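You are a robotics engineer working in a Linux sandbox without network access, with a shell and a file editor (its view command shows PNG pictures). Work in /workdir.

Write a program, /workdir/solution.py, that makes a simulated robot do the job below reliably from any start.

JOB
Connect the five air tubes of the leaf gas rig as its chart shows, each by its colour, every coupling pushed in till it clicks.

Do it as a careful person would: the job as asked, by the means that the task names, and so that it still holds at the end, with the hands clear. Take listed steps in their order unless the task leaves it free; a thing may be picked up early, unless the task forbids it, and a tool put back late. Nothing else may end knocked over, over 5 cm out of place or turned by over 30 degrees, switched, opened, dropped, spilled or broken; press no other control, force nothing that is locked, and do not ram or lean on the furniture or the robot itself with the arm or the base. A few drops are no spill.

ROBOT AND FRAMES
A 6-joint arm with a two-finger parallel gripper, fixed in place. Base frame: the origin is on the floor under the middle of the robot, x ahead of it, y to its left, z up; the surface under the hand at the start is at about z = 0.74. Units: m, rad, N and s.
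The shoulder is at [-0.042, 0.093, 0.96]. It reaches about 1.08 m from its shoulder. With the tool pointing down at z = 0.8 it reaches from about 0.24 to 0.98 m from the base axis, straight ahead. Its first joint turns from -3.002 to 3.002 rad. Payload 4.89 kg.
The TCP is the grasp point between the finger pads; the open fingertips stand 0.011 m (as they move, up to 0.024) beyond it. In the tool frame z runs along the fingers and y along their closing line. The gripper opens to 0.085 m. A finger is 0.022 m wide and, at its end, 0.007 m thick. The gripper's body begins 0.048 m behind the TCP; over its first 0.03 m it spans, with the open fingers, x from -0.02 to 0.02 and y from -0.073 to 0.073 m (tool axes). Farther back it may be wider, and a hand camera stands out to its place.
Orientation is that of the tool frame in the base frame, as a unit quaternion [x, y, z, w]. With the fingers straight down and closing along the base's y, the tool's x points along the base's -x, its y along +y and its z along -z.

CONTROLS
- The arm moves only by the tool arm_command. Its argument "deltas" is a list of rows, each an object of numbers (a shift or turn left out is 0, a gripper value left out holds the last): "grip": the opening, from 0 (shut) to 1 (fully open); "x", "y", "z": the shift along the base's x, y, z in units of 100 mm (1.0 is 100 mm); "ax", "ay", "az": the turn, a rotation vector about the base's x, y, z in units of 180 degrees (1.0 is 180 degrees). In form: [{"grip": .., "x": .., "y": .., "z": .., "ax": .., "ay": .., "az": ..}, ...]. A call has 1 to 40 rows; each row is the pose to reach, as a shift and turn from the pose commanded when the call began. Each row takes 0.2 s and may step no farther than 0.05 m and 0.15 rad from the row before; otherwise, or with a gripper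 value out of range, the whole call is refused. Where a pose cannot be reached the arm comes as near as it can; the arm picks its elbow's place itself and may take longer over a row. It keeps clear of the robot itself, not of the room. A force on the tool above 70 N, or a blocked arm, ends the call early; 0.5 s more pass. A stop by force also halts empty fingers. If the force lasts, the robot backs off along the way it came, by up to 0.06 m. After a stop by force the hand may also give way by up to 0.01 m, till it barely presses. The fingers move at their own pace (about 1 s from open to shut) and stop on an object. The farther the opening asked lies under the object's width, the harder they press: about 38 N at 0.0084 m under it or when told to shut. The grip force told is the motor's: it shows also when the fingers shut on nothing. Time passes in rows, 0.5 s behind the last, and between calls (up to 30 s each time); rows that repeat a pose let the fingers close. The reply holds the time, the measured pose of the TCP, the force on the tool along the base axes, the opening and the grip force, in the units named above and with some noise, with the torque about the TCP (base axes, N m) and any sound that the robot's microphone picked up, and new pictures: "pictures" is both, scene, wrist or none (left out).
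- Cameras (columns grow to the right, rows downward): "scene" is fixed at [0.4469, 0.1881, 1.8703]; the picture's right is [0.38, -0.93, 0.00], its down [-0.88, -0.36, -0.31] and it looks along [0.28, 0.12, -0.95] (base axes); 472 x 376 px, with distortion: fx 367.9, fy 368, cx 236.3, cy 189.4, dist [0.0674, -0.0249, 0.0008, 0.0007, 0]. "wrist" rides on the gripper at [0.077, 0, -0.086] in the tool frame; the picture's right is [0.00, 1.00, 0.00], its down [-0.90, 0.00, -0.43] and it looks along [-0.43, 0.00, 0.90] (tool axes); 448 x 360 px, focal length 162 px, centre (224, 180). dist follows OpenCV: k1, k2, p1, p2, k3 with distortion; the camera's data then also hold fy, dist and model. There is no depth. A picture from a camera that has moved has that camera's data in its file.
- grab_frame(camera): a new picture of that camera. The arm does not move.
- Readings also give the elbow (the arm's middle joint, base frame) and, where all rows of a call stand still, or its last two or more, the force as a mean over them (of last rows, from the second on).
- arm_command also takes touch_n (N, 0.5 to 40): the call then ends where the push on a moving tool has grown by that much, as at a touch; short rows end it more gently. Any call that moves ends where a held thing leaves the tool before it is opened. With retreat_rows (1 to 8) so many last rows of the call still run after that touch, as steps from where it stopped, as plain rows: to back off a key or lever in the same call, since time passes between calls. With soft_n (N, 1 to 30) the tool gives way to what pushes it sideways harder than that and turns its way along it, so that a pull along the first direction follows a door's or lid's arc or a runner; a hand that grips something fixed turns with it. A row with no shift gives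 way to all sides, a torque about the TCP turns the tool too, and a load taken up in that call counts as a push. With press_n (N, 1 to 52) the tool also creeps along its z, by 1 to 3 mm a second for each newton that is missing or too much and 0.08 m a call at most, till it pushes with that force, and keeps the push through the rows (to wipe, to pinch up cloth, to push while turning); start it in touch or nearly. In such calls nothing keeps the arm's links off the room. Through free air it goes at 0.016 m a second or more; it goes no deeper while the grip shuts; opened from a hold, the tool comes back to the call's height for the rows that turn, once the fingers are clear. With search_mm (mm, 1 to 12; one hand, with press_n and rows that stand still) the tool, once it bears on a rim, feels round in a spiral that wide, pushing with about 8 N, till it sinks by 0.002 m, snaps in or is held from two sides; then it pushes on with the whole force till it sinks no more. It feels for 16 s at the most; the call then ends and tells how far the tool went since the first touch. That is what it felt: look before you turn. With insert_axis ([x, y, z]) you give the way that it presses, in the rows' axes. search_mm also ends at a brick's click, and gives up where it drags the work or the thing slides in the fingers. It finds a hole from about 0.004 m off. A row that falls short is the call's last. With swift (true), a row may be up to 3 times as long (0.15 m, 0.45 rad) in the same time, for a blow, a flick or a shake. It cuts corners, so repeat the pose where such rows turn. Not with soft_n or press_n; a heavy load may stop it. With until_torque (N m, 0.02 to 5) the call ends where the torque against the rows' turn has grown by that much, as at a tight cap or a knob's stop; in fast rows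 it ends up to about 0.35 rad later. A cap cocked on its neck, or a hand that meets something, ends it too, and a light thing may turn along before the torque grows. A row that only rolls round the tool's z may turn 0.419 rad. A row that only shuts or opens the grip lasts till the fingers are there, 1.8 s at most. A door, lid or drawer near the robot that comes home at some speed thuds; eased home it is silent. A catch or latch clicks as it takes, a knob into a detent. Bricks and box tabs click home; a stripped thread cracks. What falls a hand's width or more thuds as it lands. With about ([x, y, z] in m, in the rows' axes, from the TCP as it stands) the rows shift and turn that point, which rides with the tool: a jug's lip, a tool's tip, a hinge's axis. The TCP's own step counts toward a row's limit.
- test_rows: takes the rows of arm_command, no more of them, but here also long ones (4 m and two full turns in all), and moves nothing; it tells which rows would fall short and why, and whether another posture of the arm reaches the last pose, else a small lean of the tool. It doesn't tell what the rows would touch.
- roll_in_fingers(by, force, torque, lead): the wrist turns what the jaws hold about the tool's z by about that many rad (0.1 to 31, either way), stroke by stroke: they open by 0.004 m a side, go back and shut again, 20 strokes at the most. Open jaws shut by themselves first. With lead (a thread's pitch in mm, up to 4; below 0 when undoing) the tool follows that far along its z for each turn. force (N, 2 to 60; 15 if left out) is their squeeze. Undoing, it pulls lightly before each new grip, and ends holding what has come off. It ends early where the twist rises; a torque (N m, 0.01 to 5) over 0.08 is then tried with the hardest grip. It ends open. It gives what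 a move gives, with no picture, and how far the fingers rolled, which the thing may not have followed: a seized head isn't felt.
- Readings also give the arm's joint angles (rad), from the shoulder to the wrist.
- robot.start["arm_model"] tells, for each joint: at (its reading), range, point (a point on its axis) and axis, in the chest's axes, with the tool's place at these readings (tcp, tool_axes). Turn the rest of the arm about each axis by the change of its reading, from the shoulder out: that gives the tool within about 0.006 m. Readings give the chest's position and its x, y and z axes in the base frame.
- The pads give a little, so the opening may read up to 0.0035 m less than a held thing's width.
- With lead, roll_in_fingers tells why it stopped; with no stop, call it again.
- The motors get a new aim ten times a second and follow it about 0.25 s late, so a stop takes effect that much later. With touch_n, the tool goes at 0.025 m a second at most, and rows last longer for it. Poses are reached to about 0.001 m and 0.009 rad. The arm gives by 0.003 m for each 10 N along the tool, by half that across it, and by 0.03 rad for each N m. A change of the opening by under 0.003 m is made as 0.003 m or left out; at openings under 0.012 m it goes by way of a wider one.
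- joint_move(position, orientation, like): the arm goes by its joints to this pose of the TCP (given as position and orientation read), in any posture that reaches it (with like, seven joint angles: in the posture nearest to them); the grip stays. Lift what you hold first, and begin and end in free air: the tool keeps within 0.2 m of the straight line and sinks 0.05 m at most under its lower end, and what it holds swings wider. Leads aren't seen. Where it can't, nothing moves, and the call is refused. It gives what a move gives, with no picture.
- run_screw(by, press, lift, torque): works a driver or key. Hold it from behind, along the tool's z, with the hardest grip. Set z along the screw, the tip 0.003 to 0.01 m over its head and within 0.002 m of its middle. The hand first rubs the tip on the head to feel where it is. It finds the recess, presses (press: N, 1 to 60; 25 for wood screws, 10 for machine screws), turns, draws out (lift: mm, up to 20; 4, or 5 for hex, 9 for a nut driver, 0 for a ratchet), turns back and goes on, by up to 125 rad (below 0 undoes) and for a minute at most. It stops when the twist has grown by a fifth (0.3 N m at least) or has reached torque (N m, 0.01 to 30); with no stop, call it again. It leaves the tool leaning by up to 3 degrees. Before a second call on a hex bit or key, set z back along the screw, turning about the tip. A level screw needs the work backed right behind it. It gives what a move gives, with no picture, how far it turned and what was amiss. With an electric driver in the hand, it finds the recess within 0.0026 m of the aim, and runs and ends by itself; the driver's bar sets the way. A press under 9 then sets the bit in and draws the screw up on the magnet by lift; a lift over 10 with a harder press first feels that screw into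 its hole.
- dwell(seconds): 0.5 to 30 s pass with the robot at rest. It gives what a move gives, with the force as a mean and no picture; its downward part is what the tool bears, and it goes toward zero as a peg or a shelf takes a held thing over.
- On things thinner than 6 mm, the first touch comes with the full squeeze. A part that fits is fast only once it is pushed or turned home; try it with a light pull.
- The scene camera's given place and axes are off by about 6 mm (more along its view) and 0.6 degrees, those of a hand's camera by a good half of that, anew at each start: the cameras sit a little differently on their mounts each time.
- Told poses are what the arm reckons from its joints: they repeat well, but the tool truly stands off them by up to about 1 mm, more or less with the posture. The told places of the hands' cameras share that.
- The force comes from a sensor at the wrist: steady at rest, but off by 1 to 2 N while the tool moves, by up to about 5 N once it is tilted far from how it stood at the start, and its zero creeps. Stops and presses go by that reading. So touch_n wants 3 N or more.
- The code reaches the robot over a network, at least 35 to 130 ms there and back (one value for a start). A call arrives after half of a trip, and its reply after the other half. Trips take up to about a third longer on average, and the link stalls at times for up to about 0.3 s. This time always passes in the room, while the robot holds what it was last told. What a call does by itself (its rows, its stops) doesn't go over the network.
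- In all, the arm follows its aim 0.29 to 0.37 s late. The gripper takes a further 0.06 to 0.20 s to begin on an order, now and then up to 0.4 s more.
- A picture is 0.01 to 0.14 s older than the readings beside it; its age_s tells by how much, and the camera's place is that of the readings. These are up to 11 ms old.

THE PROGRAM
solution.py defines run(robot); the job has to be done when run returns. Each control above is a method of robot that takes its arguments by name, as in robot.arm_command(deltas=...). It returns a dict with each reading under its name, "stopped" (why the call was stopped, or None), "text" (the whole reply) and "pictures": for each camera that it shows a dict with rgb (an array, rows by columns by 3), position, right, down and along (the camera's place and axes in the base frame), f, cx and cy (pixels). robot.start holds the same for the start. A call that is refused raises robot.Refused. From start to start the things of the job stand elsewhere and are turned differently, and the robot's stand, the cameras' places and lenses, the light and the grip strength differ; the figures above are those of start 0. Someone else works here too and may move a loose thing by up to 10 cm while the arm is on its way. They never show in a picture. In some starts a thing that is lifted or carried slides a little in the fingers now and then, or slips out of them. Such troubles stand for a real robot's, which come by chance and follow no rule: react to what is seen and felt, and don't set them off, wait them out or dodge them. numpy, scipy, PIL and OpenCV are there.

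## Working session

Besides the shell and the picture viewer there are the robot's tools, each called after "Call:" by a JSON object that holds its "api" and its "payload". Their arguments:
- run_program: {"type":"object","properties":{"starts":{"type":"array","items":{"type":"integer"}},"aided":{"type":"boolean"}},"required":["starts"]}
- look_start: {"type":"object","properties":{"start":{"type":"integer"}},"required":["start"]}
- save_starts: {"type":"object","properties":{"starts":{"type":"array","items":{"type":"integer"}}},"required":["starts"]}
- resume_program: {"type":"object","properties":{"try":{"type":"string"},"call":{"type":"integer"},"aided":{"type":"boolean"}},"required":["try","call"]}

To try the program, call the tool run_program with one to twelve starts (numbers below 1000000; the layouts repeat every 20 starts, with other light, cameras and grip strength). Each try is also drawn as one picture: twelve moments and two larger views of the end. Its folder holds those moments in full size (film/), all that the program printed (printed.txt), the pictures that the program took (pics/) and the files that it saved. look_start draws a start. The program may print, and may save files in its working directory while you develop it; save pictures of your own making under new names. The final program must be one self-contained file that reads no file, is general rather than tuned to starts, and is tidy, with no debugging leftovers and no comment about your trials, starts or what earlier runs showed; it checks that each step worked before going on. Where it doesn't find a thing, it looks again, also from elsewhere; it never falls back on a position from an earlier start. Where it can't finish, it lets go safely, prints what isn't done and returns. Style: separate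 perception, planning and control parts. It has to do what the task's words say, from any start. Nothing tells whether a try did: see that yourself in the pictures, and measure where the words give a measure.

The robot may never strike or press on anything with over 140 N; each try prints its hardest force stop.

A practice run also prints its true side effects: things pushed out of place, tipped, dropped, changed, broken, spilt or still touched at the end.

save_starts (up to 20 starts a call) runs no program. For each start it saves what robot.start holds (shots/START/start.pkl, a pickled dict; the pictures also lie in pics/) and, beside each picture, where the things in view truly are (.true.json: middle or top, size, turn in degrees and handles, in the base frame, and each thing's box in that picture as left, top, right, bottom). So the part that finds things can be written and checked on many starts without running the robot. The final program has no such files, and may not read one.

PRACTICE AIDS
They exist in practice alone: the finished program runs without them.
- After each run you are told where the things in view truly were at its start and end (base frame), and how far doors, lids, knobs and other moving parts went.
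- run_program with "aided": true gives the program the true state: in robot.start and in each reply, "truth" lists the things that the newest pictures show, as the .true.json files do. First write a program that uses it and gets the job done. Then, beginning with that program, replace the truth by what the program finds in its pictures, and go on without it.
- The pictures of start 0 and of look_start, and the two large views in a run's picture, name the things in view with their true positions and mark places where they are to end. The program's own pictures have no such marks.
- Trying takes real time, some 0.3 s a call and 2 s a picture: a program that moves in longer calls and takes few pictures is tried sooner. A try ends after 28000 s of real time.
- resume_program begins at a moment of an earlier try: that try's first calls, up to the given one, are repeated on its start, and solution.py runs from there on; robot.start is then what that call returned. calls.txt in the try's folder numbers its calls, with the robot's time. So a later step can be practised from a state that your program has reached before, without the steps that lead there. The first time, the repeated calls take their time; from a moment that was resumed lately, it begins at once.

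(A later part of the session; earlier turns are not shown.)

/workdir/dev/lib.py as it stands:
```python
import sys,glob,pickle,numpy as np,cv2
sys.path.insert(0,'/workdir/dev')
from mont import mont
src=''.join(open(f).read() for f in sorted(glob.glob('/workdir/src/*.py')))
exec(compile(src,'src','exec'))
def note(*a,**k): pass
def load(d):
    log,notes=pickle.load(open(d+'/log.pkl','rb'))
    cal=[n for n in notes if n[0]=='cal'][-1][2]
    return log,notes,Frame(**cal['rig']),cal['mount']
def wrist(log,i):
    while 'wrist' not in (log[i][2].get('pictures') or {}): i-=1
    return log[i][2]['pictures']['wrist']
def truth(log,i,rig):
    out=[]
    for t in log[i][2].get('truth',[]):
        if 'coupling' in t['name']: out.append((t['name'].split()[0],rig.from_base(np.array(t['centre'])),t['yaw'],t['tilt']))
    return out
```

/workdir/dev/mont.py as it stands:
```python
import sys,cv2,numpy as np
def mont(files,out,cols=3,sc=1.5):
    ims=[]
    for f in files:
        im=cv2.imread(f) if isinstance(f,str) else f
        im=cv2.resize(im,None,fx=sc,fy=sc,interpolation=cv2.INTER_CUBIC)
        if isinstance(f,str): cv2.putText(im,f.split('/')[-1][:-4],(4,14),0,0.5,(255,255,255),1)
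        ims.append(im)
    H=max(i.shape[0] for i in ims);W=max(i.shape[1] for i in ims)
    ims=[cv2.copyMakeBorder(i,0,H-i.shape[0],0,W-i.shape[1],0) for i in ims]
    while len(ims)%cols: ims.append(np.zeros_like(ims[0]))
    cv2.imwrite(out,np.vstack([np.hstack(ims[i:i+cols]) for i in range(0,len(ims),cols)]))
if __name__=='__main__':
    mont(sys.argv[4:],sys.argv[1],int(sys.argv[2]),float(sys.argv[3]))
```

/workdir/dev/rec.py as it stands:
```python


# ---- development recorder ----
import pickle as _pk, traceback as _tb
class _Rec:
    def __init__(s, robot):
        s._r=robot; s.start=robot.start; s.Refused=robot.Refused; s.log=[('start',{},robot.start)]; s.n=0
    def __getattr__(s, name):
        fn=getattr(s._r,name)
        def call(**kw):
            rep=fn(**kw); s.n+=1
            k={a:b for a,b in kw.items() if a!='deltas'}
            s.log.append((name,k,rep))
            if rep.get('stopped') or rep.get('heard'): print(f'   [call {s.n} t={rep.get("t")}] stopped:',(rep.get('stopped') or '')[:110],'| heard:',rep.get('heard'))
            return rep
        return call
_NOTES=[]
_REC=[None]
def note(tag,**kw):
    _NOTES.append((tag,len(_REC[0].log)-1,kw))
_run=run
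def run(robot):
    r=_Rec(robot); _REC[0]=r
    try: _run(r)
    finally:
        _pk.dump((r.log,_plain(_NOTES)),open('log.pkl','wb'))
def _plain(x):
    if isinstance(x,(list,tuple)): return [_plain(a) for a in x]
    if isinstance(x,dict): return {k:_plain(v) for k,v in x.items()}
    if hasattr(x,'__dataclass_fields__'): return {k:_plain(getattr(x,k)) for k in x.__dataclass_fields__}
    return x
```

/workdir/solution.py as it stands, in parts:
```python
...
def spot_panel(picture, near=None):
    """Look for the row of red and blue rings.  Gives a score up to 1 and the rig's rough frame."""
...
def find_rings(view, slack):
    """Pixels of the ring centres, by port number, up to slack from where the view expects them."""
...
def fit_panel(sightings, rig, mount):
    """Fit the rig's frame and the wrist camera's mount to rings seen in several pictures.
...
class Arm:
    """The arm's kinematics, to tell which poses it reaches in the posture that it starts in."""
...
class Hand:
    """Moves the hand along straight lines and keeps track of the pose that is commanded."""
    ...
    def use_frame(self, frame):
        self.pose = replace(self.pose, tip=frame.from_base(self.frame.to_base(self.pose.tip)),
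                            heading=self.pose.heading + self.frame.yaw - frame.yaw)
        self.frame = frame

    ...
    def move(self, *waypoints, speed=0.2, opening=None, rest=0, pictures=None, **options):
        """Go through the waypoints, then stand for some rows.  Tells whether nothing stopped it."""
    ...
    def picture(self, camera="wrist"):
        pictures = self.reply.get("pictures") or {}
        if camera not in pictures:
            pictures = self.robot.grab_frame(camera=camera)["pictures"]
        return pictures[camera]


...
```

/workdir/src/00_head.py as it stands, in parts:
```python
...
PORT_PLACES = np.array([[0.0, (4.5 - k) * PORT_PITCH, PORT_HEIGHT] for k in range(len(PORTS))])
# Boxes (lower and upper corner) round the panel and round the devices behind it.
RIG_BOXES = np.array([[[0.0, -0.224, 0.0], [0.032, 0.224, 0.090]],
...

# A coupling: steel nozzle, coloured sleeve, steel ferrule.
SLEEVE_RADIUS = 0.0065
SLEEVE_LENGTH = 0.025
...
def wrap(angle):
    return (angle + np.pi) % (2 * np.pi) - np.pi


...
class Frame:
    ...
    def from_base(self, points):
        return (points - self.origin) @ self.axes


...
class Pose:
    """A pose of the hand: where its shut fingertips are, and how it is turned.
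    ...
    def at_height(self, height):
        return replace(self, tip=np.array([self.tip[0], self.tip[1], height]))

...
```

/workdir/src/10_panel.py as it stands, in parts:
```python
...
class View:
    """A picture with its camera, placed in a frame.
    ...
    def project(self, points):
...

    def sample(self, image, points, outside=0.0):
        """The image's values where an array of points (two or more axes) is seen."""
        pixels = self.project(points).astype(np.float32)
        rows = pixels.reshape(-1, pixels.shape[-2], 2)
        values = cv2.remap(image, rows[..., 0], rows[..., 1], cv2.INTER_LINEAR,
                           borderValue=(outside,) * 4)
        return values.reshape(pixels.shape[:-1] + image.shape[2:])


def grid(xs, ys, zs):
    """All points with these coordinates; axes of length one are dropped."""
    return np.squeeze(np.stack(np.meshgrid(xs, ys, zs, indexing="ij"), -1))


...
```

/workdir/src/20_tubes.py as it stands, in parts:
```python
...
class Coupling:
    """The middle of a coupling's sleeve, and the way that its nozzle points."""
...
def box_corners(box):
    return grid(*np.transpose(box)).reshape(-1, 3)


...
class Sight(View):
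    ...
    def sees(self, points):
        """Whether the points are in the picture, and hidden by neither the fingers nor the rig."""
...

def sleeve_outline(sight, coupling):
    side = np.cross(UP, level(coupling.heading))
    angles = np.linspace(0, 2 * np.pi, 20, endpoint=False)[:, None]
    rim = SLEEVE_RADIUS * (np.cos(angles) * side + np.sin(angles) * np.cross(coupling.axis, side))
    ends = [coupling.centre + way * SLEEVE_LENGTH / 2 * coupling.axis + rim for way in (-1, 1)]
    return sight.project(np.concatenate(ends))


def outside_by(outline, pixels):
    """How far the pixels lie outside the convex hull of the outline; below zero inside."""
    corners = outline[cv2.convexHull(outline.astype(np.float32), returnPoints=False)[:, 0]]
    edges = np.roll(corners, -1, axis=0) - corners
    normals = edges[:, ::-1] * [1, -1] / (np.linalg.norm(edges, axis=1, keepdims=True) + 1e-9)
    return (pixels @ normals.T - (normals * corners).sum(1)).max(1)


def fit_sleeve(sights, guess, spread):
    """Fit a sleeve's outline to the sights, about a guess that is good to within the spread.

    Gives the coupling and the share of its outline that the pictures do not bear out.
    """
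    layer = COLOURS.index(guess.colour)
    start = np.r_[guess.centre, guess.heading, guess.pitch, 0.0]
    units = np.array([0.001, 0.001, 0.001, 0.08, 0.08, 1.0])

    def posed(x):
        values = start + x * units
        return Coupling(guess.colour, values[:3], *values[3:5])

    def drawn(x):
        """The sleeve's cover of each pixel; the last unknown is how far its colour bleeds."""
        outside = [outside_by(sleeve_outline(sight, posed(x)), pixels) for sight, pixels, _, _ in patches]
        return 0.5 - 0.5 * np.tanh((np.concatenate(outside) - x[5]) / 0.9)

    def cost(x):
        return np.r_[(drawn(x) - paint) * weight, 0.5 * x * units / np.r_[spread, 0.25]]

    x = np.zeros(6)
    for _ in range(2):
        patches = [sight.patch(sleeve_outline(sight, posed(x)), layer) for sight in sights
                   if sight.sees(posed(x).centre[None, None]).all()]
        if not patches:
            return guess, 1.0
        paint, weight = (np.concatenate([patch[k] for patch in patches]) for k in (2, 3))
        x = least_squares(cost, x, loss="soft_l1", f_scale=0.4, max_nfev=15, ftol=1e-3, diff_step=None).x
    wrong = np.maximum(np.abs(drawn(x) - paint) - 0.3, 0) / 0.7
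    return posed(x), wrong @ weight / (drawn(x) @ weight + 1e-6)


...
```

```bash
cd /workdir && python3 - <<'EOF'
p='src/10_panel.py'; s=open(p).read()
a=s.index("    def sample("); b=s.index("def grid(")
s=s[:a]+'''    def sample(self, image, points):
        """The image's values where the points are seen; zero outside it."""
        pixels = self.project(points).astype(np.float32).reshape(-1, 2)
        rows = np.resize(pixels, (len(pixels) // 512 + 1, 512, 2))
        values = cv2.remap(image, rows, None, cv2.INTER_LINEAR).reshape((-1,) + image.shape[2:])
        return values[:len(pixels)].reshape(points.shape[:-1] + image.shape[2:])


'''+s[b:]
open(p,'w').write(s)
p='src/20_tubes.py'; s=open(p).read()
s=s.replace("sight.sees(posed(x).centre[None, None]).all()","sight.sees(posed(x).centre)")
s=s.replace("def sleeve_outline(sight, coupling):","def sleeve_outline(sight, coupling, length=SLEEVE_LENGTH):").replace("way * SLEEVE_LENGTH / 2 * coupling.axis + rim","way * length / 2 * coupling.axis + rim")
s=s.replace("guess.pitch, 0.0]","guess.pitch, SLEEVE_LENGTH, 0.0]").replace("0.08, 0.08, 1.0])","0.08, 0.08, 0.001, 1.0])")
s=s.replace('''        outside = [outside_by(sleeve_outline(sight, posed(x)), pixels) for sight, pixels, _, _ in patches]
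        return 0.5 - 0.5 * np.tanh((np.concatenate(outside) - x[5]) / 0.9)''','''        length = start[5] + x[5] * units[5]
        outside = [outside_by(sleeve_outline(sight, posed(x), length), pixels) for sight, pixels, _, _ in patches]
        return 0.5 - 0.5 * np.tanh((np.concatenate(outside) - x[6]) / 0.9)''').replace("np.r_[spread, 0.25]","np.r_[spread, 0.001, 0.5]").replace("x = np.zeros(6)","x = np.zeros(7)").replace(", diff_step=None","")
open(p,'w').write(s)
EOF
python3 dev/t3.py
```

```text
0 top 0.3s y(0.9,-1.1,3.4 h-1 p1/90 m0.02 b0.5/0.0) b(1.9,-1.5,2.6 h3 p-3/90 m0.00 b0.9/0.0) b(1.1,-1.4,2.7 h2 p-4/90 m0.01 b0.7/0.0)
0 top 0.5s r(-0.2,-0.4,1.2 h1 p-4/90 m0.04 b0.8/0.3) r(0.3,-0.8,1.3 h9 p26/88 m0.04 b0.8/0.3) g(1.3,-2.6,0.3 h-1 p-3/90 m0.02 b1.0/0.0) p(2.8,0.7,2.1 h9 p-15/90 m0.05 b0.9/0.7) purple EXTRA [-0.066 -0.031 -0.001]
0 sv 0.3s r(0.1,-0.0,1.0 h1 p0/90 m0.03 b0.4/0.3) r(3.5,-0.4,0.0 h-1 p0/88 m0.02 b0.4/0.3) green MISSED [(np.float64(0.03), 0.89), (1.0, 0.8)] g(1.5,-2.5,0.9 h-0 p-1/90 m0.03 b0.5/0.1) p(2.3,1.1,1.0 h-1 p-1/90 m0.05 b0.9/0.0) p(2.8,1.3,1.0 h-1 p-1/90 m0.04 b0.8/0.0)
0 sv 0.3s b(4.2,0.2,1.0 h1 p-0/90 m0.01 b0.1/0.0) b(3.3,-0.1,1.0 h-179 p0/90 m0.01 b0.3/0.1) p(-0.9,-2.2,1.0 h-0 p0/90 m0.01 b0.8/0.0) p(-0.6,-2.5,1.0 h-1 p0/90 m0.01 b0.7/0.0)
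2 top 0.1s y(1.5,0.1,-1.5 h1 p3/90 m0.02 b0.5/0.3) y(1.9,0.5,-2.1 h1 p2/90 m0.03 b0.3/0.2)
2 top 0.5s r(0.3,-0.1,0.7 h0 p3/90 m0.02 b0.8/0.2) r(1.3,0.5,-0.7 h-1 p2/90 m0.02 b0.9/0.0) g(0.5,0.8,0.7 h1 p3/90 m0.03 b0.6/0.3) g(0.4,1.4,1.1 h-2 p-4/90 m0.03 b0.9/0.2) p(0.6,0.1,3.1 h2 p-15/90 m0.02 b0.9/0.0) p(-0.2,0.6,3.3 h-0 p-16/90 m0.02 b0.9/0.0)
2 sv 0.3s r(4.1,-0.3,-0.2 h-0 p0/90 m0.01 b0.4/0.3) y(-1.8,-0.6,-0.3 h5 p0/90 m0.02 b0.4/0.0) y(-1.5,0.0,-0.2 h2 p-0/90 m0.02 b0.4/0.0) p(0.2,1.0,-0.3 h-1 p-0/90 m0.01 b0.6/0.0) p(0.1,1.4,-0.3 h0 p-0/90 m0.00 b0.5/0.0)
2 sv 0.3s y(0.9,-0.1,-0.3 h1 p0/90 m0.00 b0.1/0.0) y(1.2,0.8,-0.3 h-0 p0/90 m0.00 b0.1/0.0) p(0.7,-5.1,-0.3 h1 p3/90 m0.07 b0.9/0.1) p(0.6,-3.9,-0.3 h3 p3/90 m0.05 b0.8/0.1) purple EXTRA [-0.051 -0.27   0.006]
7 top 0.3s y(2.4,0.2,-2.1 h-2 p19/90 m0.01 b0.2/0.2) y(1.2,0.1,0.7 h-2 p-3/90 m0.01 b0.2/0.1) b(0.8,0.0,1.3 h1 p-2/90 m0.00 b0.5/0.0) b(0.8,-0.4,0.6 h1 p-2/90 m0.00 b0.0/0.0)
7 top 0.5s r(0.9,-0.8,1.3 h1 p3/90 m0.02 b0.6/0.0) r(1.4,0.2,0.0 h0 p-2/90 m0.02 b0.7/0.2) g(-1.5,0.0,1.0 h-0 p1/90 m0.01 b0.3/0.0) p(1.0,-1.5,4.5 h7 p-16/90 m0.01 b1.0/0.0) p(0.8,-0.6,4.9 h4 p-18/90 m0.01 b0.9/0.0)
7 sv 0.2s g(0.3,-0.6,0.3 h-0 p0/90 m0.01 b0.2/0.0) g(-0.0,0.2,0.3 h-1 p-0/90 m0.00 b0.0/0.0) p(-0.5,-0.3,0.3 h0 p-0/90 m0.00 b0.3/0.0) p(0.1,0.2,0.3 h-1 p-0/90 m0.00 b0.5/0.0)
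7 sv 0.4s y(6.2,0.2,0.3 h-177 p0/90 m0.06 b0.3/0.0) y(7.2,-0.1,0.3 h-180 p0/90 m0.00 b0.3/0.0) b(1.6,0.6,0.3 h-179 p0/90 m0.00 b0.0/0.0) b(2.0,-0.2,0.3 h-180 p0/90 m0.00 b0.0/0.0) p(-1.8,-4.8,0.3 h7 p11/90 m0.01 b0.6/0.5) p(-1.1,-3.9,0.3 h1 p2/90 m0.01 b0.5/0.0)
10 top 0.3s y(0.8,-1.0,-1.2 h-180 p-1/90 m0.01 b0.3/0.3) y(0.6,-0.2,-1.1 h-3 p-5/90 m0.01 b0.4/0.0) b(-0.2,0.4,-0.2 h1 p-2/90 m0.00 b0.7/0.0) b(-0.1,-0.1,-0.2 h2 p-3/90 m0.00 b0.6/0.0)
10 top 0.3s r(0.0,0.0,-0.4 h-0 p3/90 m0.01 b0.8/0.2) r(0.0,0.4,-0.5 h0 p0/90 m0.02 b0.7/0.3) p(-0.7,-0.9,4.1 h-1 p14/90 m0.01 b1.0/0.0) p(-0.8,-0.3,1.1 h-0 p2/90 m0.01 b1.0/0.0)
10 sv 0.3s r(1.3,0.3,-1.0 h-179 p-0/90 m0.00 b0.2/0.1) r(1.3,0.3,-1.0 h-180 p-0/90 m0.00 b0.3/0.1) y(-2.8,1.0,-1.0 h4 p-2/90 m0.01 b0.3/0.0) y(-2.9,1.4,-1.0 h5 p-1/90 m0.00 b0.2/0.0) p(-0.9,-0.4,-0.9 h-1 p-0/90 m0.00 b0.5/0.0) p(-0.8,1.4,-0.9 h-1 p0/90 m0.01 b0.4/0.0)
10 sv 0.5s r(0.0,-0.9,-0.9 h-0 p1/90 m0.01 b0.3/0.2) r(-0.2,-0.4,-0.9 h-1 p0/90 m0.01 b0.4/0.3) y(0.2,-0.7,-1.0 h-1 p1/90 m0.00 b0.1/0.0) y(0.6,0.1,-1.0 h0 p1/90 m0.00 b0.0/0.0) b(-0.2,0.7,-0.9 h0 p0/90 m0.00 b0.3/0.0) b(0.0,0.3,-0.9 h-1 p0/90 m0.00 b0.0/0.0) p(0.4,-5.6,-1.0 h-0 p4/90 m0.03 b0.8/0.1) p(0.7,-4.2,-0.9 h-2 p17/90 m0.03 b1.0/0.9)
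14 top 0.3s y(2.1,1.3,-3.0 h5 p-22/90 m0.01 b0.1/0.0) y(1.2,1.0,-0.6 h-1 p8/90 m0.01 b0.4/0.2) b(-1.5,0.7,1.5 h-4 p8/90 m0.00 b0.3/0.0) b(-1.8,0.6,1.7 h-2 p7/90 m0.00 b0.5/0.0)
14 top 0.5s r(0.5,0.6,0.3 h1 p1/90 m0.01 b0.5/0.3) r(1.1,-0.1,-1.2 h2 p4/89 m0.02 b0.5/0.2) g(-1.1,0.6,0.8 h2 p3/90 m0.01 b0.6/0.0) g(-1.0,1.1,1.6 h3 p2/90 m0.01 b0.7/0.0) p(-0.2,-0.4,4.3 h0 p14/90 m0.16 b1.0/0.0) p(-0.7,-1.2,4.2 h4 p13/90 m0.00 b0.5/0.0)
14 sv 0.3s r(0.5,0.6,-0.0 h1 p0/90 m0.00 b0.0/0.0) r(0.5,-0.2,-1.0 h1 p0/89 m0.00 b0.1/0.0) g(-0.3,0.2,-0.0 h2 p0/90 m0.01 b0.0/0.0) g(-0.7,0.0,-0.0 h1 p0/90 m0.01 b0.0/0.0) p(-0.6,1.3,0.0 h0 p-0/90 m0.18 b0.4/0.0) p(-0.2,1.1,-0.0 h-1 p-0/90 m0.00 b0.2/0.0)
14 sv 0.4s r(1.1,0.3,-0.0 h-1 p0/90 m0.01 b0.6/0.0) r(1.2,-0.3,-1.0 h-1 p0/89 m0.02 b0.4/0.0) b(1.7,0.4,-0.0 h-179 p-0/90 m0.00 b0.3/0.0) b(-0.1,0.6,-0.0 h-178 p-0/90 m0.00 b0.1/0.0) p(1.4,-4.1,0.0 h3 p1/90 m0.26 b0.9/0.0) p(1.7,-6.2,-0.0 h1 p1/90 m0.06 b0.7/0.1)
16 top 0.1s y(3.2,0.7,-0.0 h-180 p2/90 m0.16 b0.3/0.3) yellow MISSED [(np.float64(0.16), 0.48)]
16 top 0.4s r(1.1,2.1,2.5 h3 p-2/89 m0.01 b0.4/0.3) r(1.3,1.0,1.7 h1 p0/90 m0.01 b0.5/0.3) g(-0.2,1.0,1.5 h1 p4/90 m0.00 b0.6/0.0) g(0.5,1.4,1.5 h-2 p-3/90 m0.01 b0.6/0.0) p(1.0,1.1,4.5 h-0 p-17/90 m0.02 b0.8/0.0) p(0.5,-0.3,5.3 h-3 p-18/90 m0.01 b0.6/0.0)
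16 sv 0.4s r(2.4,3.4,-0.2 h-176 p-0/89 m0.00 b0.3/0.0) red MISSED [(np.float64(0.0), 0.82), (1.0, 0.74)] y(-0.6,-4.2,0.8 h-5 p0/90 m0.01 b0.3/0.0) g(0.5,0.9,0.8 h0 p1/90 m0.00 b0.1/0.0) g(1.3,1.2,0.8 h-1 p0/90 m0.00 b0.0/0.0) p(1.3,0.2,0.8 h-1 p-0/90 m0.00 b0.5/0.0) p(1.4,-0.1,0.8 h-1 p-1/90 m0.00 b0.2/0.0)
16 sv 0.2s y(2.2,1.1,0.8 h178 p-1/90 m0.00 b0.0/0.0) y(1.2,0.6,0.8 h178 p-1/90 m0.00 b0.0/0.0) p(2.4,-4.6,0.8 h1 p5/90 m0.04 b0.7/0.2) p(2.7,-5.8,0.8 h2 p5/90 m0.02 b0.6/0.2)
17 top 0.3s y(0.4,0.9,0.2 h-1 p1/90 m0.01 b0.6/0.2) y(-0.3,1.0,0.5 h0 p0/90 m0.06 b0.5/0.3) b(0.4,-0.2,1.6 h2 p-3/90 m0.01 b0.7/0.3) b(1.9,1.3,1.1 h-1 p14/90 m0.00 b0.5/0.3)
17 top 0.5s r(0.7,0.1,0.3 h1 p-2/90 m0.02 b0.9/0.3) r(0.5,-0.1,-0.2 h-0 p-1/90 m0.02 b0.9/0.0) g(0.1,1.5,1.5 h1 p3/90 m0.02 b1.0/0.3) g(0.7,-0.3,0.1 h12 p9/90 m0.05 b0.9/0.3) p(0.2,-0.4,3.4 h5 p-9/90 m0.02 b1.0/0.0) p(-0.2,-0.2,2.7 h2 p-9/90 m0.01 b1.0/0.0)
17 sv 0.4s r(1.1,-0.3,-0.0 h1 p0/90 m0.02 b0.4/0.0) r(0.3,-0.3,-0.0 h0 p0/90 m0.02 b0.6/0.0) y(-1.5,-2.0,0.0 h7 p-0/90 m0.05 b0.5/0.1) g(0.4,0.7,-0.0 h-1 p0/90 m0.01 b0.4/0.0) g(0.9,0.6,-0.0 h-1 p0/90 m0.00 b0.4/0.0) p(-0.6,1.1,0.0 h1 p0/90 m0.01 b0.8/0.0) p(-0.6,0.7,0.0 h-0 p-0/90 m0.00 b0.7/0.0)
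17 sv 0.5s r(2.5,-0.4,-0.0 h-1 p-1/90 m0.05 b1.0/0.2) y(0.6,1.0,-0.0 h-2 p0/90 m0.01 b0.1/0.0) y(0.3,0.9,-0.0 h0 p0/90 m0.02 b0.1/0.0) b(0.4,0.6,-0.0 h1 p-0/90 m0.00 b0.2/0.0) b(0.4,1.0,-0.0 h-178 p0/90 m0.00 b0.0/0.0) p(-1.1,-2.6,-0.0 h0 p1/90 m0.02 b0.8/0.0) p(-1.0,-3.0,-0.0 h-1 p1/90 m0.02 b0.8/0.0)
19 top 0.2s y(1.5,0.2,0.5 h2 p-12/90 m0.02 b0.5/0.0) y(1.7,-0.1,0.7 h-1 p-7/90 m0.02 b0.5/0.2)
19 top 0.3s r(1.1,-0.3,1.5 h1 p-1/90 m0.03 b0.8/0.3) r(0.8,0.0,-0.0 h0 p1/90 m0.02 b0.8/0.3) p(0.4,1.4,3.0 h-4 p-18/90 m0.02 b0.6/0.2)
19 sv 0.2s r(0.4,0.1,-0.2 h2 p0/90 m0.03 b0.2/0.0) r(-0.0,0.1,-0.2 h0 p0/90 m0.01 b0.2/0.0) p(0.6,3.3,-0.1 h-1 p-0/90 m0.01 b0.5/0.0) p(2.3,3.0,-0.1 h-4 p-0/90 m0.02 b0.4/0.3)
19 sv 0.3s r(-0.3,-1.8,-0.1 h3 p0/90 m0.02 b0.5/0.0) r(-1.4,-2.4,-0.1 h0 p0/90 m0.01 b0.6/0.0) y(-0.0,-0.3,-0.1 h-0 p0/90 m0.00 b0.2/0.0) y(1.0,-0.6,-0.1 h-0 p1/90 m0.00 b0.1/0.0) p(-1.5,-4.6,-0.1 h-0 p1/90 m0.01 b0.6/0.0) p(-0.1,-5.7,-0.1 h-6 p1/90 m0.03 b0.5/0.3)
```

```bash
cd /workdir && cat > dev/t4.py <<'EOF'
from lib import *
B=np.array([[[0.0, -0.224, 0.0], [0.032, 0.224, 0.090]],[[0.032, -0.225, 0.0], [0.135, 0.225, 0.16]],[[0.19,-0.2,0],[0.3,0.2,0.28]]])
ims=[]
for k,idx in ((0,(1,8,9,10,11)),(2,(12,14,15)),(14,(10,))):
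    log,notes,rig,mount=load(f'runs/006_start{k}')
    for i in idx:
        v=View(wrist(log,i),rig,mount); im=cv2.resize(v.rgb[...,::-1],None,fx=1.4,fy=1.4,interpolation=cv2.INTER_CUBIC)
        for b,c in zip(B,((0,255,0),(0,255,255),(255,0,255))):
            P=box_corners(b)
            for a in range(8):
                for d in (1,2,4):
                    if not a&d:
                        q=v.project(np.linspace(P[a],P[a|d],20)); q=q[(np.abs(q)<2000).all(1)]
                        cv2.polylines(im,[((q+.5)*1.4).astype(np.int32)],False,c,1)
        ims.append(im)
    print([ (t['name'],rig.from_base(np.array(t['centre'])).round(3),t['size']) for t in log[1][2]['truth'] if 'coupling' not in t['name'] and 'tube' not in t['name']])
mont(ims,'v/b.png',3,1)
EOF
python3 dev/t4.py
```

```text
[]
[]
[]
```

View /workdir/v/b.png

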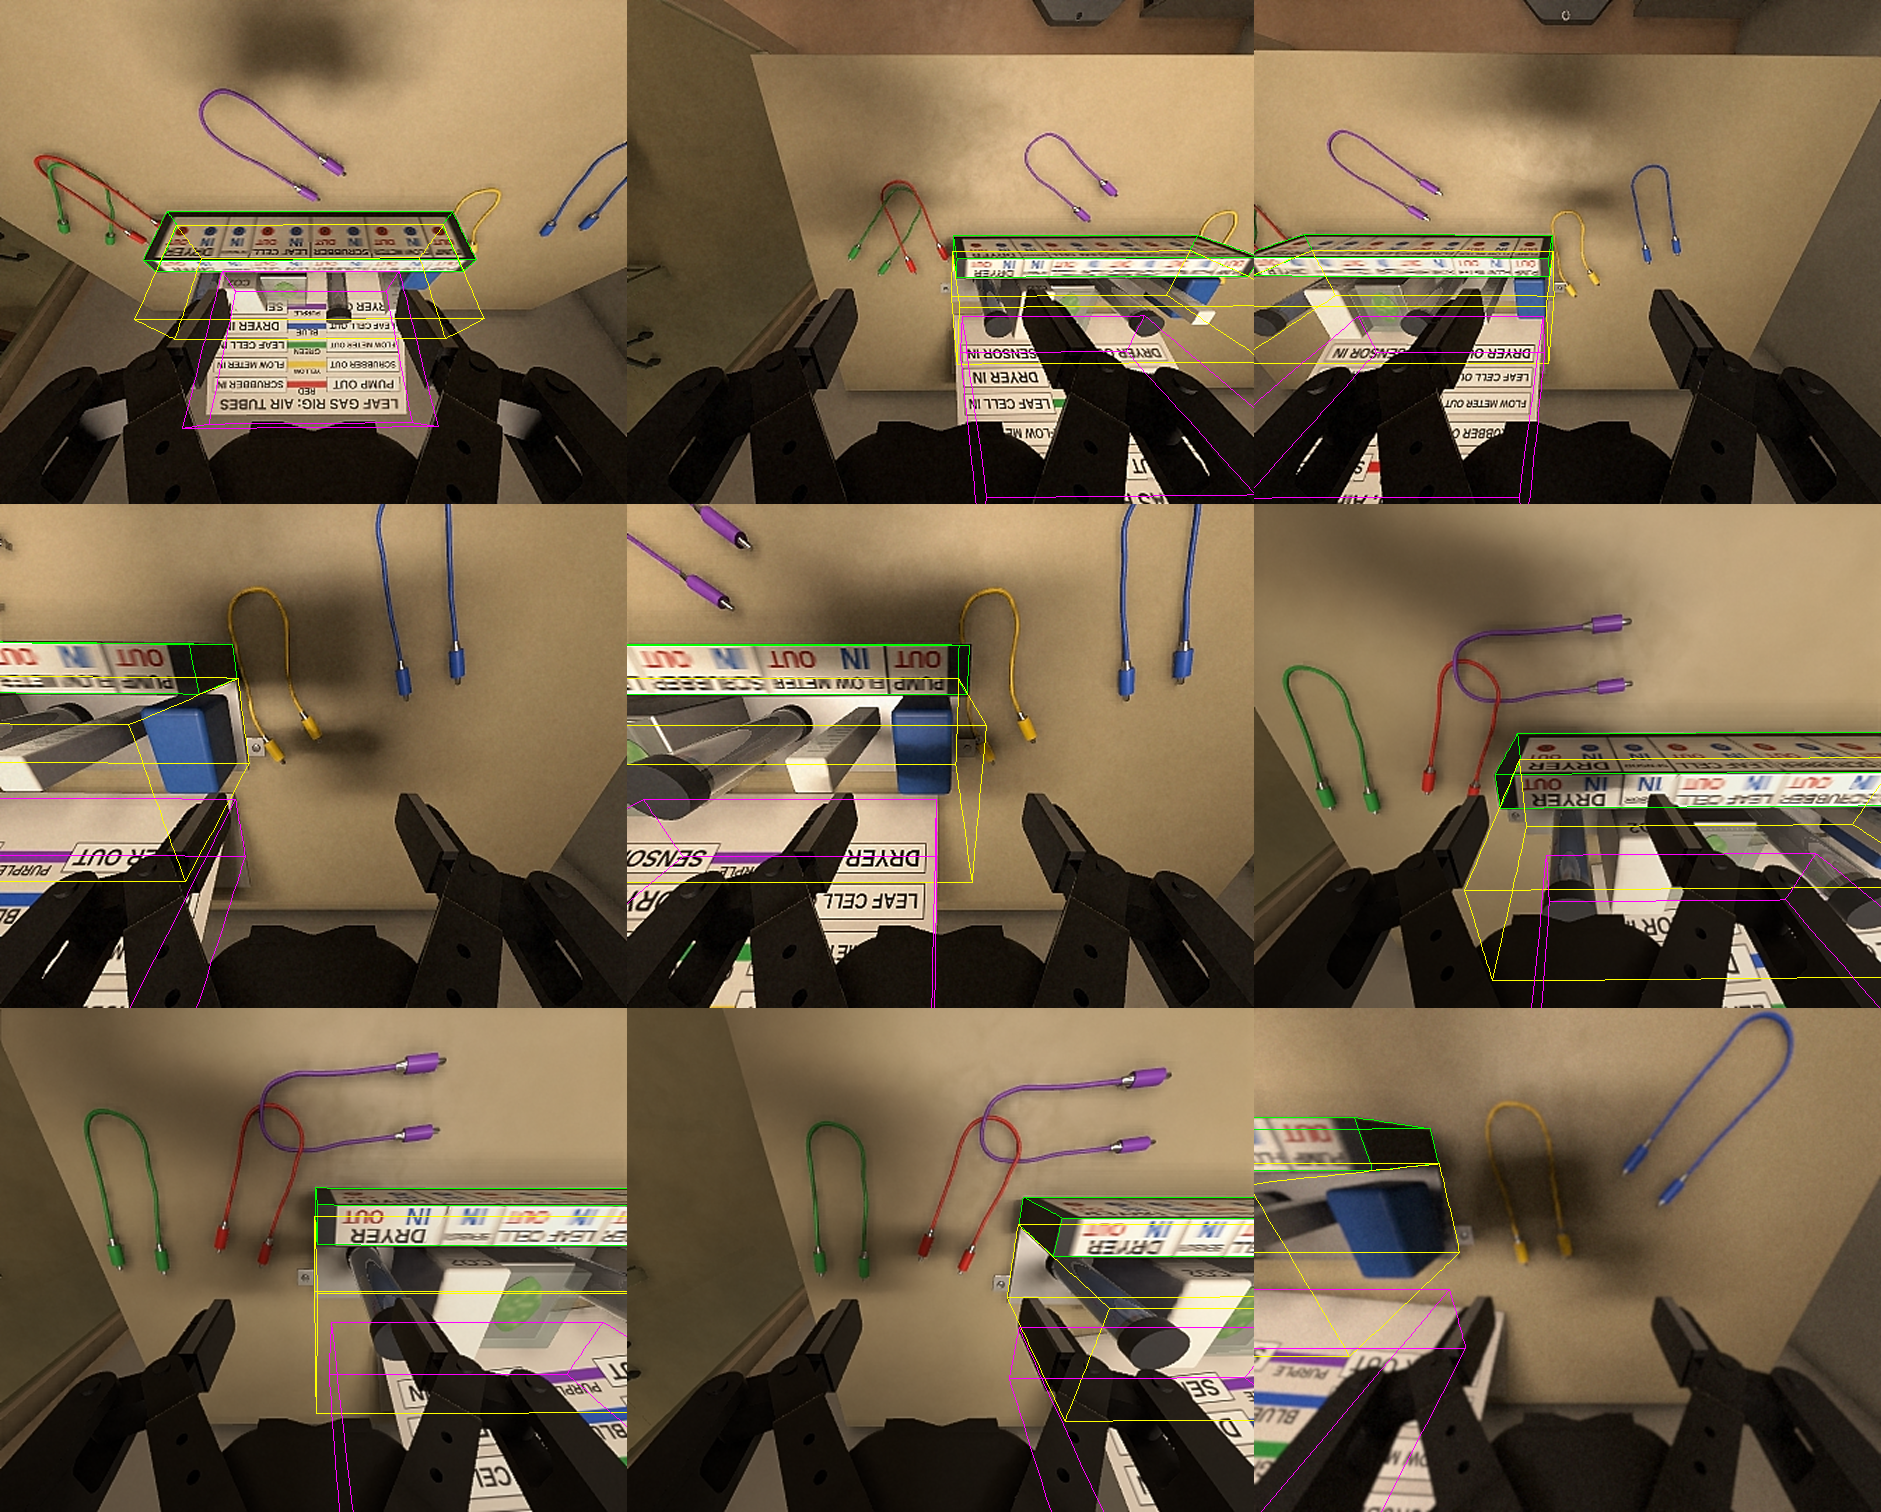

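```bash
cd /workdir && cat > dev/t5.py <<'EOF'
from lib import *
log,notes,rig,mount=load('runs/006_start0')
V={i:View(wrist(log,i),rig,mount) for i in (1,8,9,10,11)}
def tri(name,obs):
    r=least_squares(lambda p:np.concatenate([V[i].project(p)-(np.array(q)/1.4-.5) for i,q in obs]),[.08,0,.1],x_scale=.01); print(name,r.x.round(3),np.abs(r.fun).max().round(1))
tri('scrubber',[(1,(340,312)),(8,(516,325)),(9,(164,325)),(11,(45,281))])
tri('flow',[(8,(576,317)),(10,(20,268)),(11,(183,268))])
tri('dryer',[(8,(370,322)),(9,(14,322))])
tri('pump near',[(10,(220,234)),(11,(325,234))])
tri('pump far',[(10,(222,288)),(11,(325,288))])
tri('bracket',[(10,(256,243)),(11,(341,243))])
tri('chart corner',[(10,(233,298)),(11,(309,293))])
import json
for k in range(20):
  for cam in ('scene','wrist'):
    for t in json.load(open(f'shots/{k}/pics/000_{cam}.true.json'))['things']:
        if 'tube' not in t['name'] and 'coupling' not in t['name'] and k<3: print(t)
EOF
python3 dev/t5.py; python3 - <<'EOF'
import pickle,numpy as np
log=pickle.load(open('/workdir/runs/004_start0/log.pkl','rb'))
log=log[0] if isinstance(log,tuple) else log
u=np.array([np.sqrt(.5),np.sqrt(.5),0])
for i,e in enumerate(log[-16:]):
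    r=e[-1]; c=[np.array(t['centre'])@u for t in r.get('truth',[]) if 'purple' in t['name'] and 'coupling' in t['name']]
    print(i,round(np.array(r['position'])@u,4),np.round(r['position'][2],4),np.round(np.array(r['force'])@u,1),r.get('heard'),np.round(c,4))
EOF
```

```text
scrubber [0.078 0.042 0.138] 2.2
flow [0.071 0.126 0.134] 1.2
dryer [ 0.077 -0.169  0.139] 0.3
pump near [0.08  0.216 0.051] 0.2
pump far [0.129 0.217 0.07 ] 0.2
bracket [0.108 0.238 0.008] 0.2
chart corner [0.185 0.199 0.007] 2.0Traceback (most recent call last):
  File "<stdin>", line 6, in <module>
KeyError: -1
```

```bash
cd /workdir && python3 - <<'EOF'
p='src/00_head.py'; s=open(p).read()
a=s.index("# Boxes (lower"); b=s.index("# A coupling:")
s=s[:a]+'''# Boxes (lower and upper corner) round the panel, the low devices and the columns behind it.
RIG_BOXES = np.array([[[0.0, -0.224, 0.0], [0.032, 0.224, 0.090]],
                      [[0.032, -0.224, 0.0], [0.135, 0.224, 0.075]],
                      [[0.050, -0.190, 0.0], [0.125, 0.190, 0.145]]])
# More that the hand keeps off: the rig's feet, and wherever the chart may stand.
NEAR_BOXES = np.array([[[0.095, -0.250, 0.0], [0.120, 0.250, 0.008]],
                       [[0.160, -0.270, 0.0], [0.450, 0.270, 0.300]]])

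'''+s[b:]
open(p,'w').write(s)
EOF
cat > dev/e1.py <<'EOF'
def run(robot):
    arm=Arm(robot.start); hand=Hand(robot,arm)
    sc,rig=spot_panel(robot.start['pictures']['scene'])
    hand.use_frame(rig); R=np.radians
    hand.move(Pose(np.array([-0.15,0,0.20]),0,R(30)),rest=2,pictures='wrist')
    pic=hand.picture(); sc,rig=spot_panel(pic,rig)
    mount=np.zeros(6); rings=find_rings(View(pic,rig),0.03); S=[(pic,rings)]
    rig,mount,e=fit_panel(S,rig,mount)
    for x,y,z,h,t in [(-0.09,0.10,0.08,-35,35),(-0.07,0.0,0.12,40,0),(-0.07,0.0,0.12,-40,0)]:
        hand.use_frame(rig); p=Pose(np.array([x,y,z]),R(h),R(t))
        hand.move(p,rest=2,pictures='wrist'); pic=hand.picture()
        rings=find_rings(View(pic,rig,mount),0.008); S.append((pic,rings))
        rig,mount,e=fit_panel(S,rig,mount)
    hand.use_frame(rig); note('cal',rig=rig,mount=mount)
    hand.move(Pose(np.array([-0.08,0.15,0.28]),0,0),rest=2,pictures='wrist')
    def ends():
        return [Coupling('blue',rig.from_base(np.array(t['centre'])),wrap(R(t['yaw']+90)-rig.yaw),R(90-t['tilt'])) for t in hand.reply['truth'] if 'coupling' in t['name'] and t['name'].startswith('blue')]
    a,b=ends()
    if np.cross(a.axis,b.centre-a.centre)[2]<0: a,b=b,a
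    left=robot.start['position'][0]>0.4
    c=b if left else a; print('left leg' if left else 'right leg')
    g=Pose(c.centre-0.003*c.axis,c.heading,R(18)).at_height(0.0044)
    hand.move(g.at_height(0.2),g.at_height(0.03),opening=0.03); hand.move(g,speed=0.05,touch_n=4); hand.move(opening=0,rest=1); print(hand.opening)
    hand.move(g.at_height(0.33))
    Y=0.1
    for x0,dy,z1 in [(-0.06,0,0),(-0.06,0.06,0),(-0.06,-0.06,0),(-0.06,0.12,0),(-0.06,-0.12,0),(-0.12,0.09,0),(-0.12,-0.09,0),(-0.08,0.1,0.12),(-0.08,-0.1,0.12)]:
        top=Pose(np.array([x0,Y+dy,0.33]),0,R(18))
        hand.move(top,rest=4,pictures='both'); e=min(ends(),key=lambda c:c.centre[2]); hang=e.centre-top.tip*[1,1,0]
        way=[top.at_height(z1 or 0.27),Pose(np.array([-0.05,Y,0.06]),0,R(18)),Pose(np.array([-0.03,Y,0.04]),0,R(18))]
        hand.move(*way,speed=0.12,rest=3,pictures='both'); note('laid'); e=min(ends(),key=lambda c:c.centre[2])
        print((x0,dy,z1),'hang',hang.round(2),'lies',(e.centre-[0,Y,0]).round(3),round(np.degrees(e.heading)),round(np.degrees(e.pitch)))
        hand.move(way[1],way[1].at_height(0.33))
EOF
cat src/*.py dev/e1.py dev/rec.py > solution.py; python3 - <<'EOF'
import pickle
print([(k,round(pickle.load(open(f'/workdir/shots/{k}/start.pkl','rb'))['position'][0],2)) for k in (9,29,13,33,11,31,18,38)])
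EOF
```

```text
[(9, 0.56), (29, 0.29), (13, 0.34), (33, 0.4), (11, 0.27), (31, 0.48), (18, 0.51), (38, 0.32)]
```

Call:
{"api": "run_program", "payload": {"starts": [9,29], "aided": true}}

```text
start 9: the program ran to its end; ended at 127 s after 36 calls; force stops 0; side effects: gx blue tube a is still touched; picture: runs/007_start9/film.png
truly, at the start (base frame, m): red tube middle [0.772, 0.142, 0.743]; red coupling middle [0.841, 0.206, 0.746], turned -30.0 degrees; yellow tube middle [0.299, 0.654, 0.743]; yellow coupling middle [0.357, 0.733, 0.746], turned -65.0 degrees; yellow coupling middle [0.38, 0.685, 0.746], turned -65.0 degrees; green tube middle [0.778, 0.013, 0.743]; green coupling middle [0.808, 0.103, 0.746], turned -35.0 degrees; green coupling middle [0.852, 0.072, 0.746], turned -35.0 degrees; blue tube middle [0.193, 0.541, 0.743]; blue coupling middle [0.192, 0.636, 0.746], turned -16.0 degrees; blue coupling middle [0.244, 0.621, 0.746], turned -16.0 degrees; purple tube middle [0.58, 0.221, 0.743]; purple coupling middle [0.485, 0.215, 0.746], turned 77.0 degrees; purple coupling middle [0.497, 0.267, 0.746], turned 77.0 degrees
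truly, at the end (base frame, m): red tube middle [0.772, 0.142, 0.743]; red coupling middle [0.841, 0.206, 0.746], turned -30.0 degrees; yellow tube middle [0.299, 0.654, 0.743]; yellow coupling middle [0.357, 0.733, 0.747], turned -65.0 degrees; yellow coupling middle [0.38, 0.685, 0.746], turned -65.0 degrees; green tube middle [0.778, 0.013, 0.743]; green coupling middle [0.808, 0.103, 0.746], turned -35.0 degrees; green coupling middle [0.852, 0.072, 0.746], turned -35.0 degrees; blue tube middle [0.405, 0.409, 0.942]; blue coupling middle [0.442, 0.441, 1.069], turned -45.0 degrees; blue coupling middle [0.437, 0.407, 0.784], turned 157.0 degrees; purple tube middle [0.58, 0.221, 0.743]; purple coupling middle [0.485, 0.215, 0.746], turned 77.0 degrees; purple coupling middle [0.497, 0.267, 0.746], turned 77.0 degrees
left leg
0.0129
(-0.06, 0, 0) hang [-0.06 -0.01  0.05] lies [-0.027 -0.037  0.006] 12 0
(-0.06, 0.06, 0) hang [-0.08 -0.01  0.05] lies [-0.102  0.101  0.006] 88 0
(-0.06, -0.06, 0) hang [-0.06  0.02  0.04] lies [-0.025 -0.079  0.006] -6 0
(-0.06, 0.12, 0) hang [-0.05 -0.03  0.05] lies [-0.117  0.092  0.006] 97 0
(-0.06, -0.12, 0) hang [-0.06  0.03  0.04] lies [-0.091 -0.152  0.006] -53 0
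(-0.12, 0.09, 0) hang [-0.08  0.03  0.04] lies [-0.181  0.078  0.006] 133 0
(-0.12, -0.09, 0) hang [-0.05  0.02  0.04] lies [-0.151 -0.142  0.005] -72 0
(-0.08, 0.1, 0.12) hang [-0.05 -0.04  0.05] lies [-0.042  0.016  0.006] 36 0
(-0.08, -0.1, 0.12) hang [-0.06  0.02  0.04] lies [-0.025 -0.071  0.006] 8 0

start 29: the program ran to its end; ended at 124 s after 36 calls; force stops 0; side effects: gx blue tube b is still touched; picture: runs/007_start29/film.png
truly, at the start (base frame, m): red tube middle [0.772, 0.142, 0.743]; red coupling middle [0.794, 0.234, 0.746], turned -30.0 degrees; red coupling middle [0.841, 0.206, 0.746], turned -30.0 degrees; yellow tube middle [0.299, 0.654, 0.743]; yellow coupling middle [0.357, 0.733, 0.746], turned -65.0 degrees; yellow coupling middle [0.38, 0.685, 0.746], turned -65.0 degrees; green tube middle [0.778, 0.013, 0.743]; green coupling middle [0.808, 0.103, 0.746], turned -35.0 degrees; green coupling middle [0.852, 0.072, 0.746], turned -35.0 degrees; blue tube middle [0.193, 0.541, 0.743]; blue coupling middle [0.192, 0.636, 0.746], turned -16.0 degrees; blue coupling middle [0.244, 0.621, 0.746], turned -16.0 degrees; purple tube middle [0.58, 0.221, 0.743]; purple coupling middle [0.485, 0.215, 0.746], turned 77.0 degrees; purple coupling middle [0.497, 0.267, 0.746], turned 77.0 degrees
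truly, at the end (base frame, m): red tube middle [0.772, 0.142, 0.743]; red coupling middle [0.794, 0.234, 0.746], turned -30.0 degrees; red coupling middle [0.841, 0.206, 0.746], turned -30.0 degrees; yellow tube middle [0.296, 0.653, 0.743]; yellow coupling middle [0.361, 0.735, 0.747], turned -61.0 degrees; yellow coupling middle [0.374, 0.679, 0.747], turned -63.0 degrees; green tube middle [0.778, 0.013, 0.743]; green coupling middle [0.808, 0.103, 0.746], turned -35.0 degrees; green coupling middle [0.852, 0.072, 0.746], turned -35.0 degrees; blue tube middle [0.398, 0.387, 0.948]; blue coupling middle [0.377, 0.39, 0.787], turned 113.0 degrees; blue coupling middle [0.442, 0.442, 1.071], turned -45.0 degrees; purple tube middle [0.58, 0.221, 0.743]; purple coupling middle [0.485, 0.215, 0.746], turned 77.0 degrees; purple coupling middle [0.497, 0.267, 0.746], turned 77.0 degrees
right leg
0.0129
(-0.06, 0, 0) hang [-0.07  0.02  0.05] lies [-0.037  0.062  0.006] 3 0
(-0.06, 0.06, 0) hang [-0.07 -0.01  0.05] lies [-0.063  0.128  0.006] 35 0
(-0.06, -0.06, 0) hang [-0.06  0.02  0.05] lies [-0.065 -0.08   0.006] -64 0
(-0.06, 0.12, 0) hang [-0.06 -0.03  0.04] lies [-0.066  0.171  0.006] 51 0
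(-0.06, -0.12, 0) hang [-0.07 -0.03  0.05] lies [-0.126 -0.119  0.006] -92 0
(-0.12, 0.09, 0) hang [-0.04 -0.    0.04] lies [-0.12   0.185  0.006] 68 0
(-0.12, -0.09, 0) hang [-0.09 -0.03  0.05] lies [-0.184 -0.105  0.006] -116 0
(-0.08, 0.1, 0.12) hang [-0.05 -0.01  0.04] lies [-0.029  0.098  0.006] 6 0
(-0.08, -0.1, 0.12) hang [-0.05  0.04  0.05] lies [-0.035 -0.011  0.006] -27 0
```

```bash
cd /workdir && python3 - <<'EOF'
import pickle,numpy as np
from scipy.spatial.transform import Rotation as R
o=[]
for k in range(40):
    s=pickle.load(open(f'shots/{k}/start.pkl','rb')); p=s['pictures']['wrist']; A=R.from_quat(s['orientation']).as_matrix()
    o.append(np.r_[(np.array(p['position'])-s['position'])@A,np.array(p['along'])@A,p['f'],p['cx'],p['cy'],p['rgb'].shape[:2]])
o=np.array(o); print(o.min(0).round(4),o.max(0).round(4),sep='\n'); print(s['arm_model']['range'])
EOF
```

```text
[ 7.610e-02 -8.000e-04 -8.610e-02 -4.320e-01 -2.700e-03  9.018e-01
  1.621e+02  2.240e+02  1.800e+02  3.600e+02  4.480e+02]
[ 7.750e-02  7.000e-04 -8.540e-02 -4.286e-01  1.900e-03  9.035e-01
  1.621e+02  2.240e+02  1.800e+02  3.600e+02  4.480e+02]
[[-2.96706, 2.96706], [-1.65806, 1.95477], [0.0, 0.0], [0.03491, 2.86234], [-1.15192, 4.76475], [-2.96706, 2.96706], [-3.05433, 3.05433]]
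```

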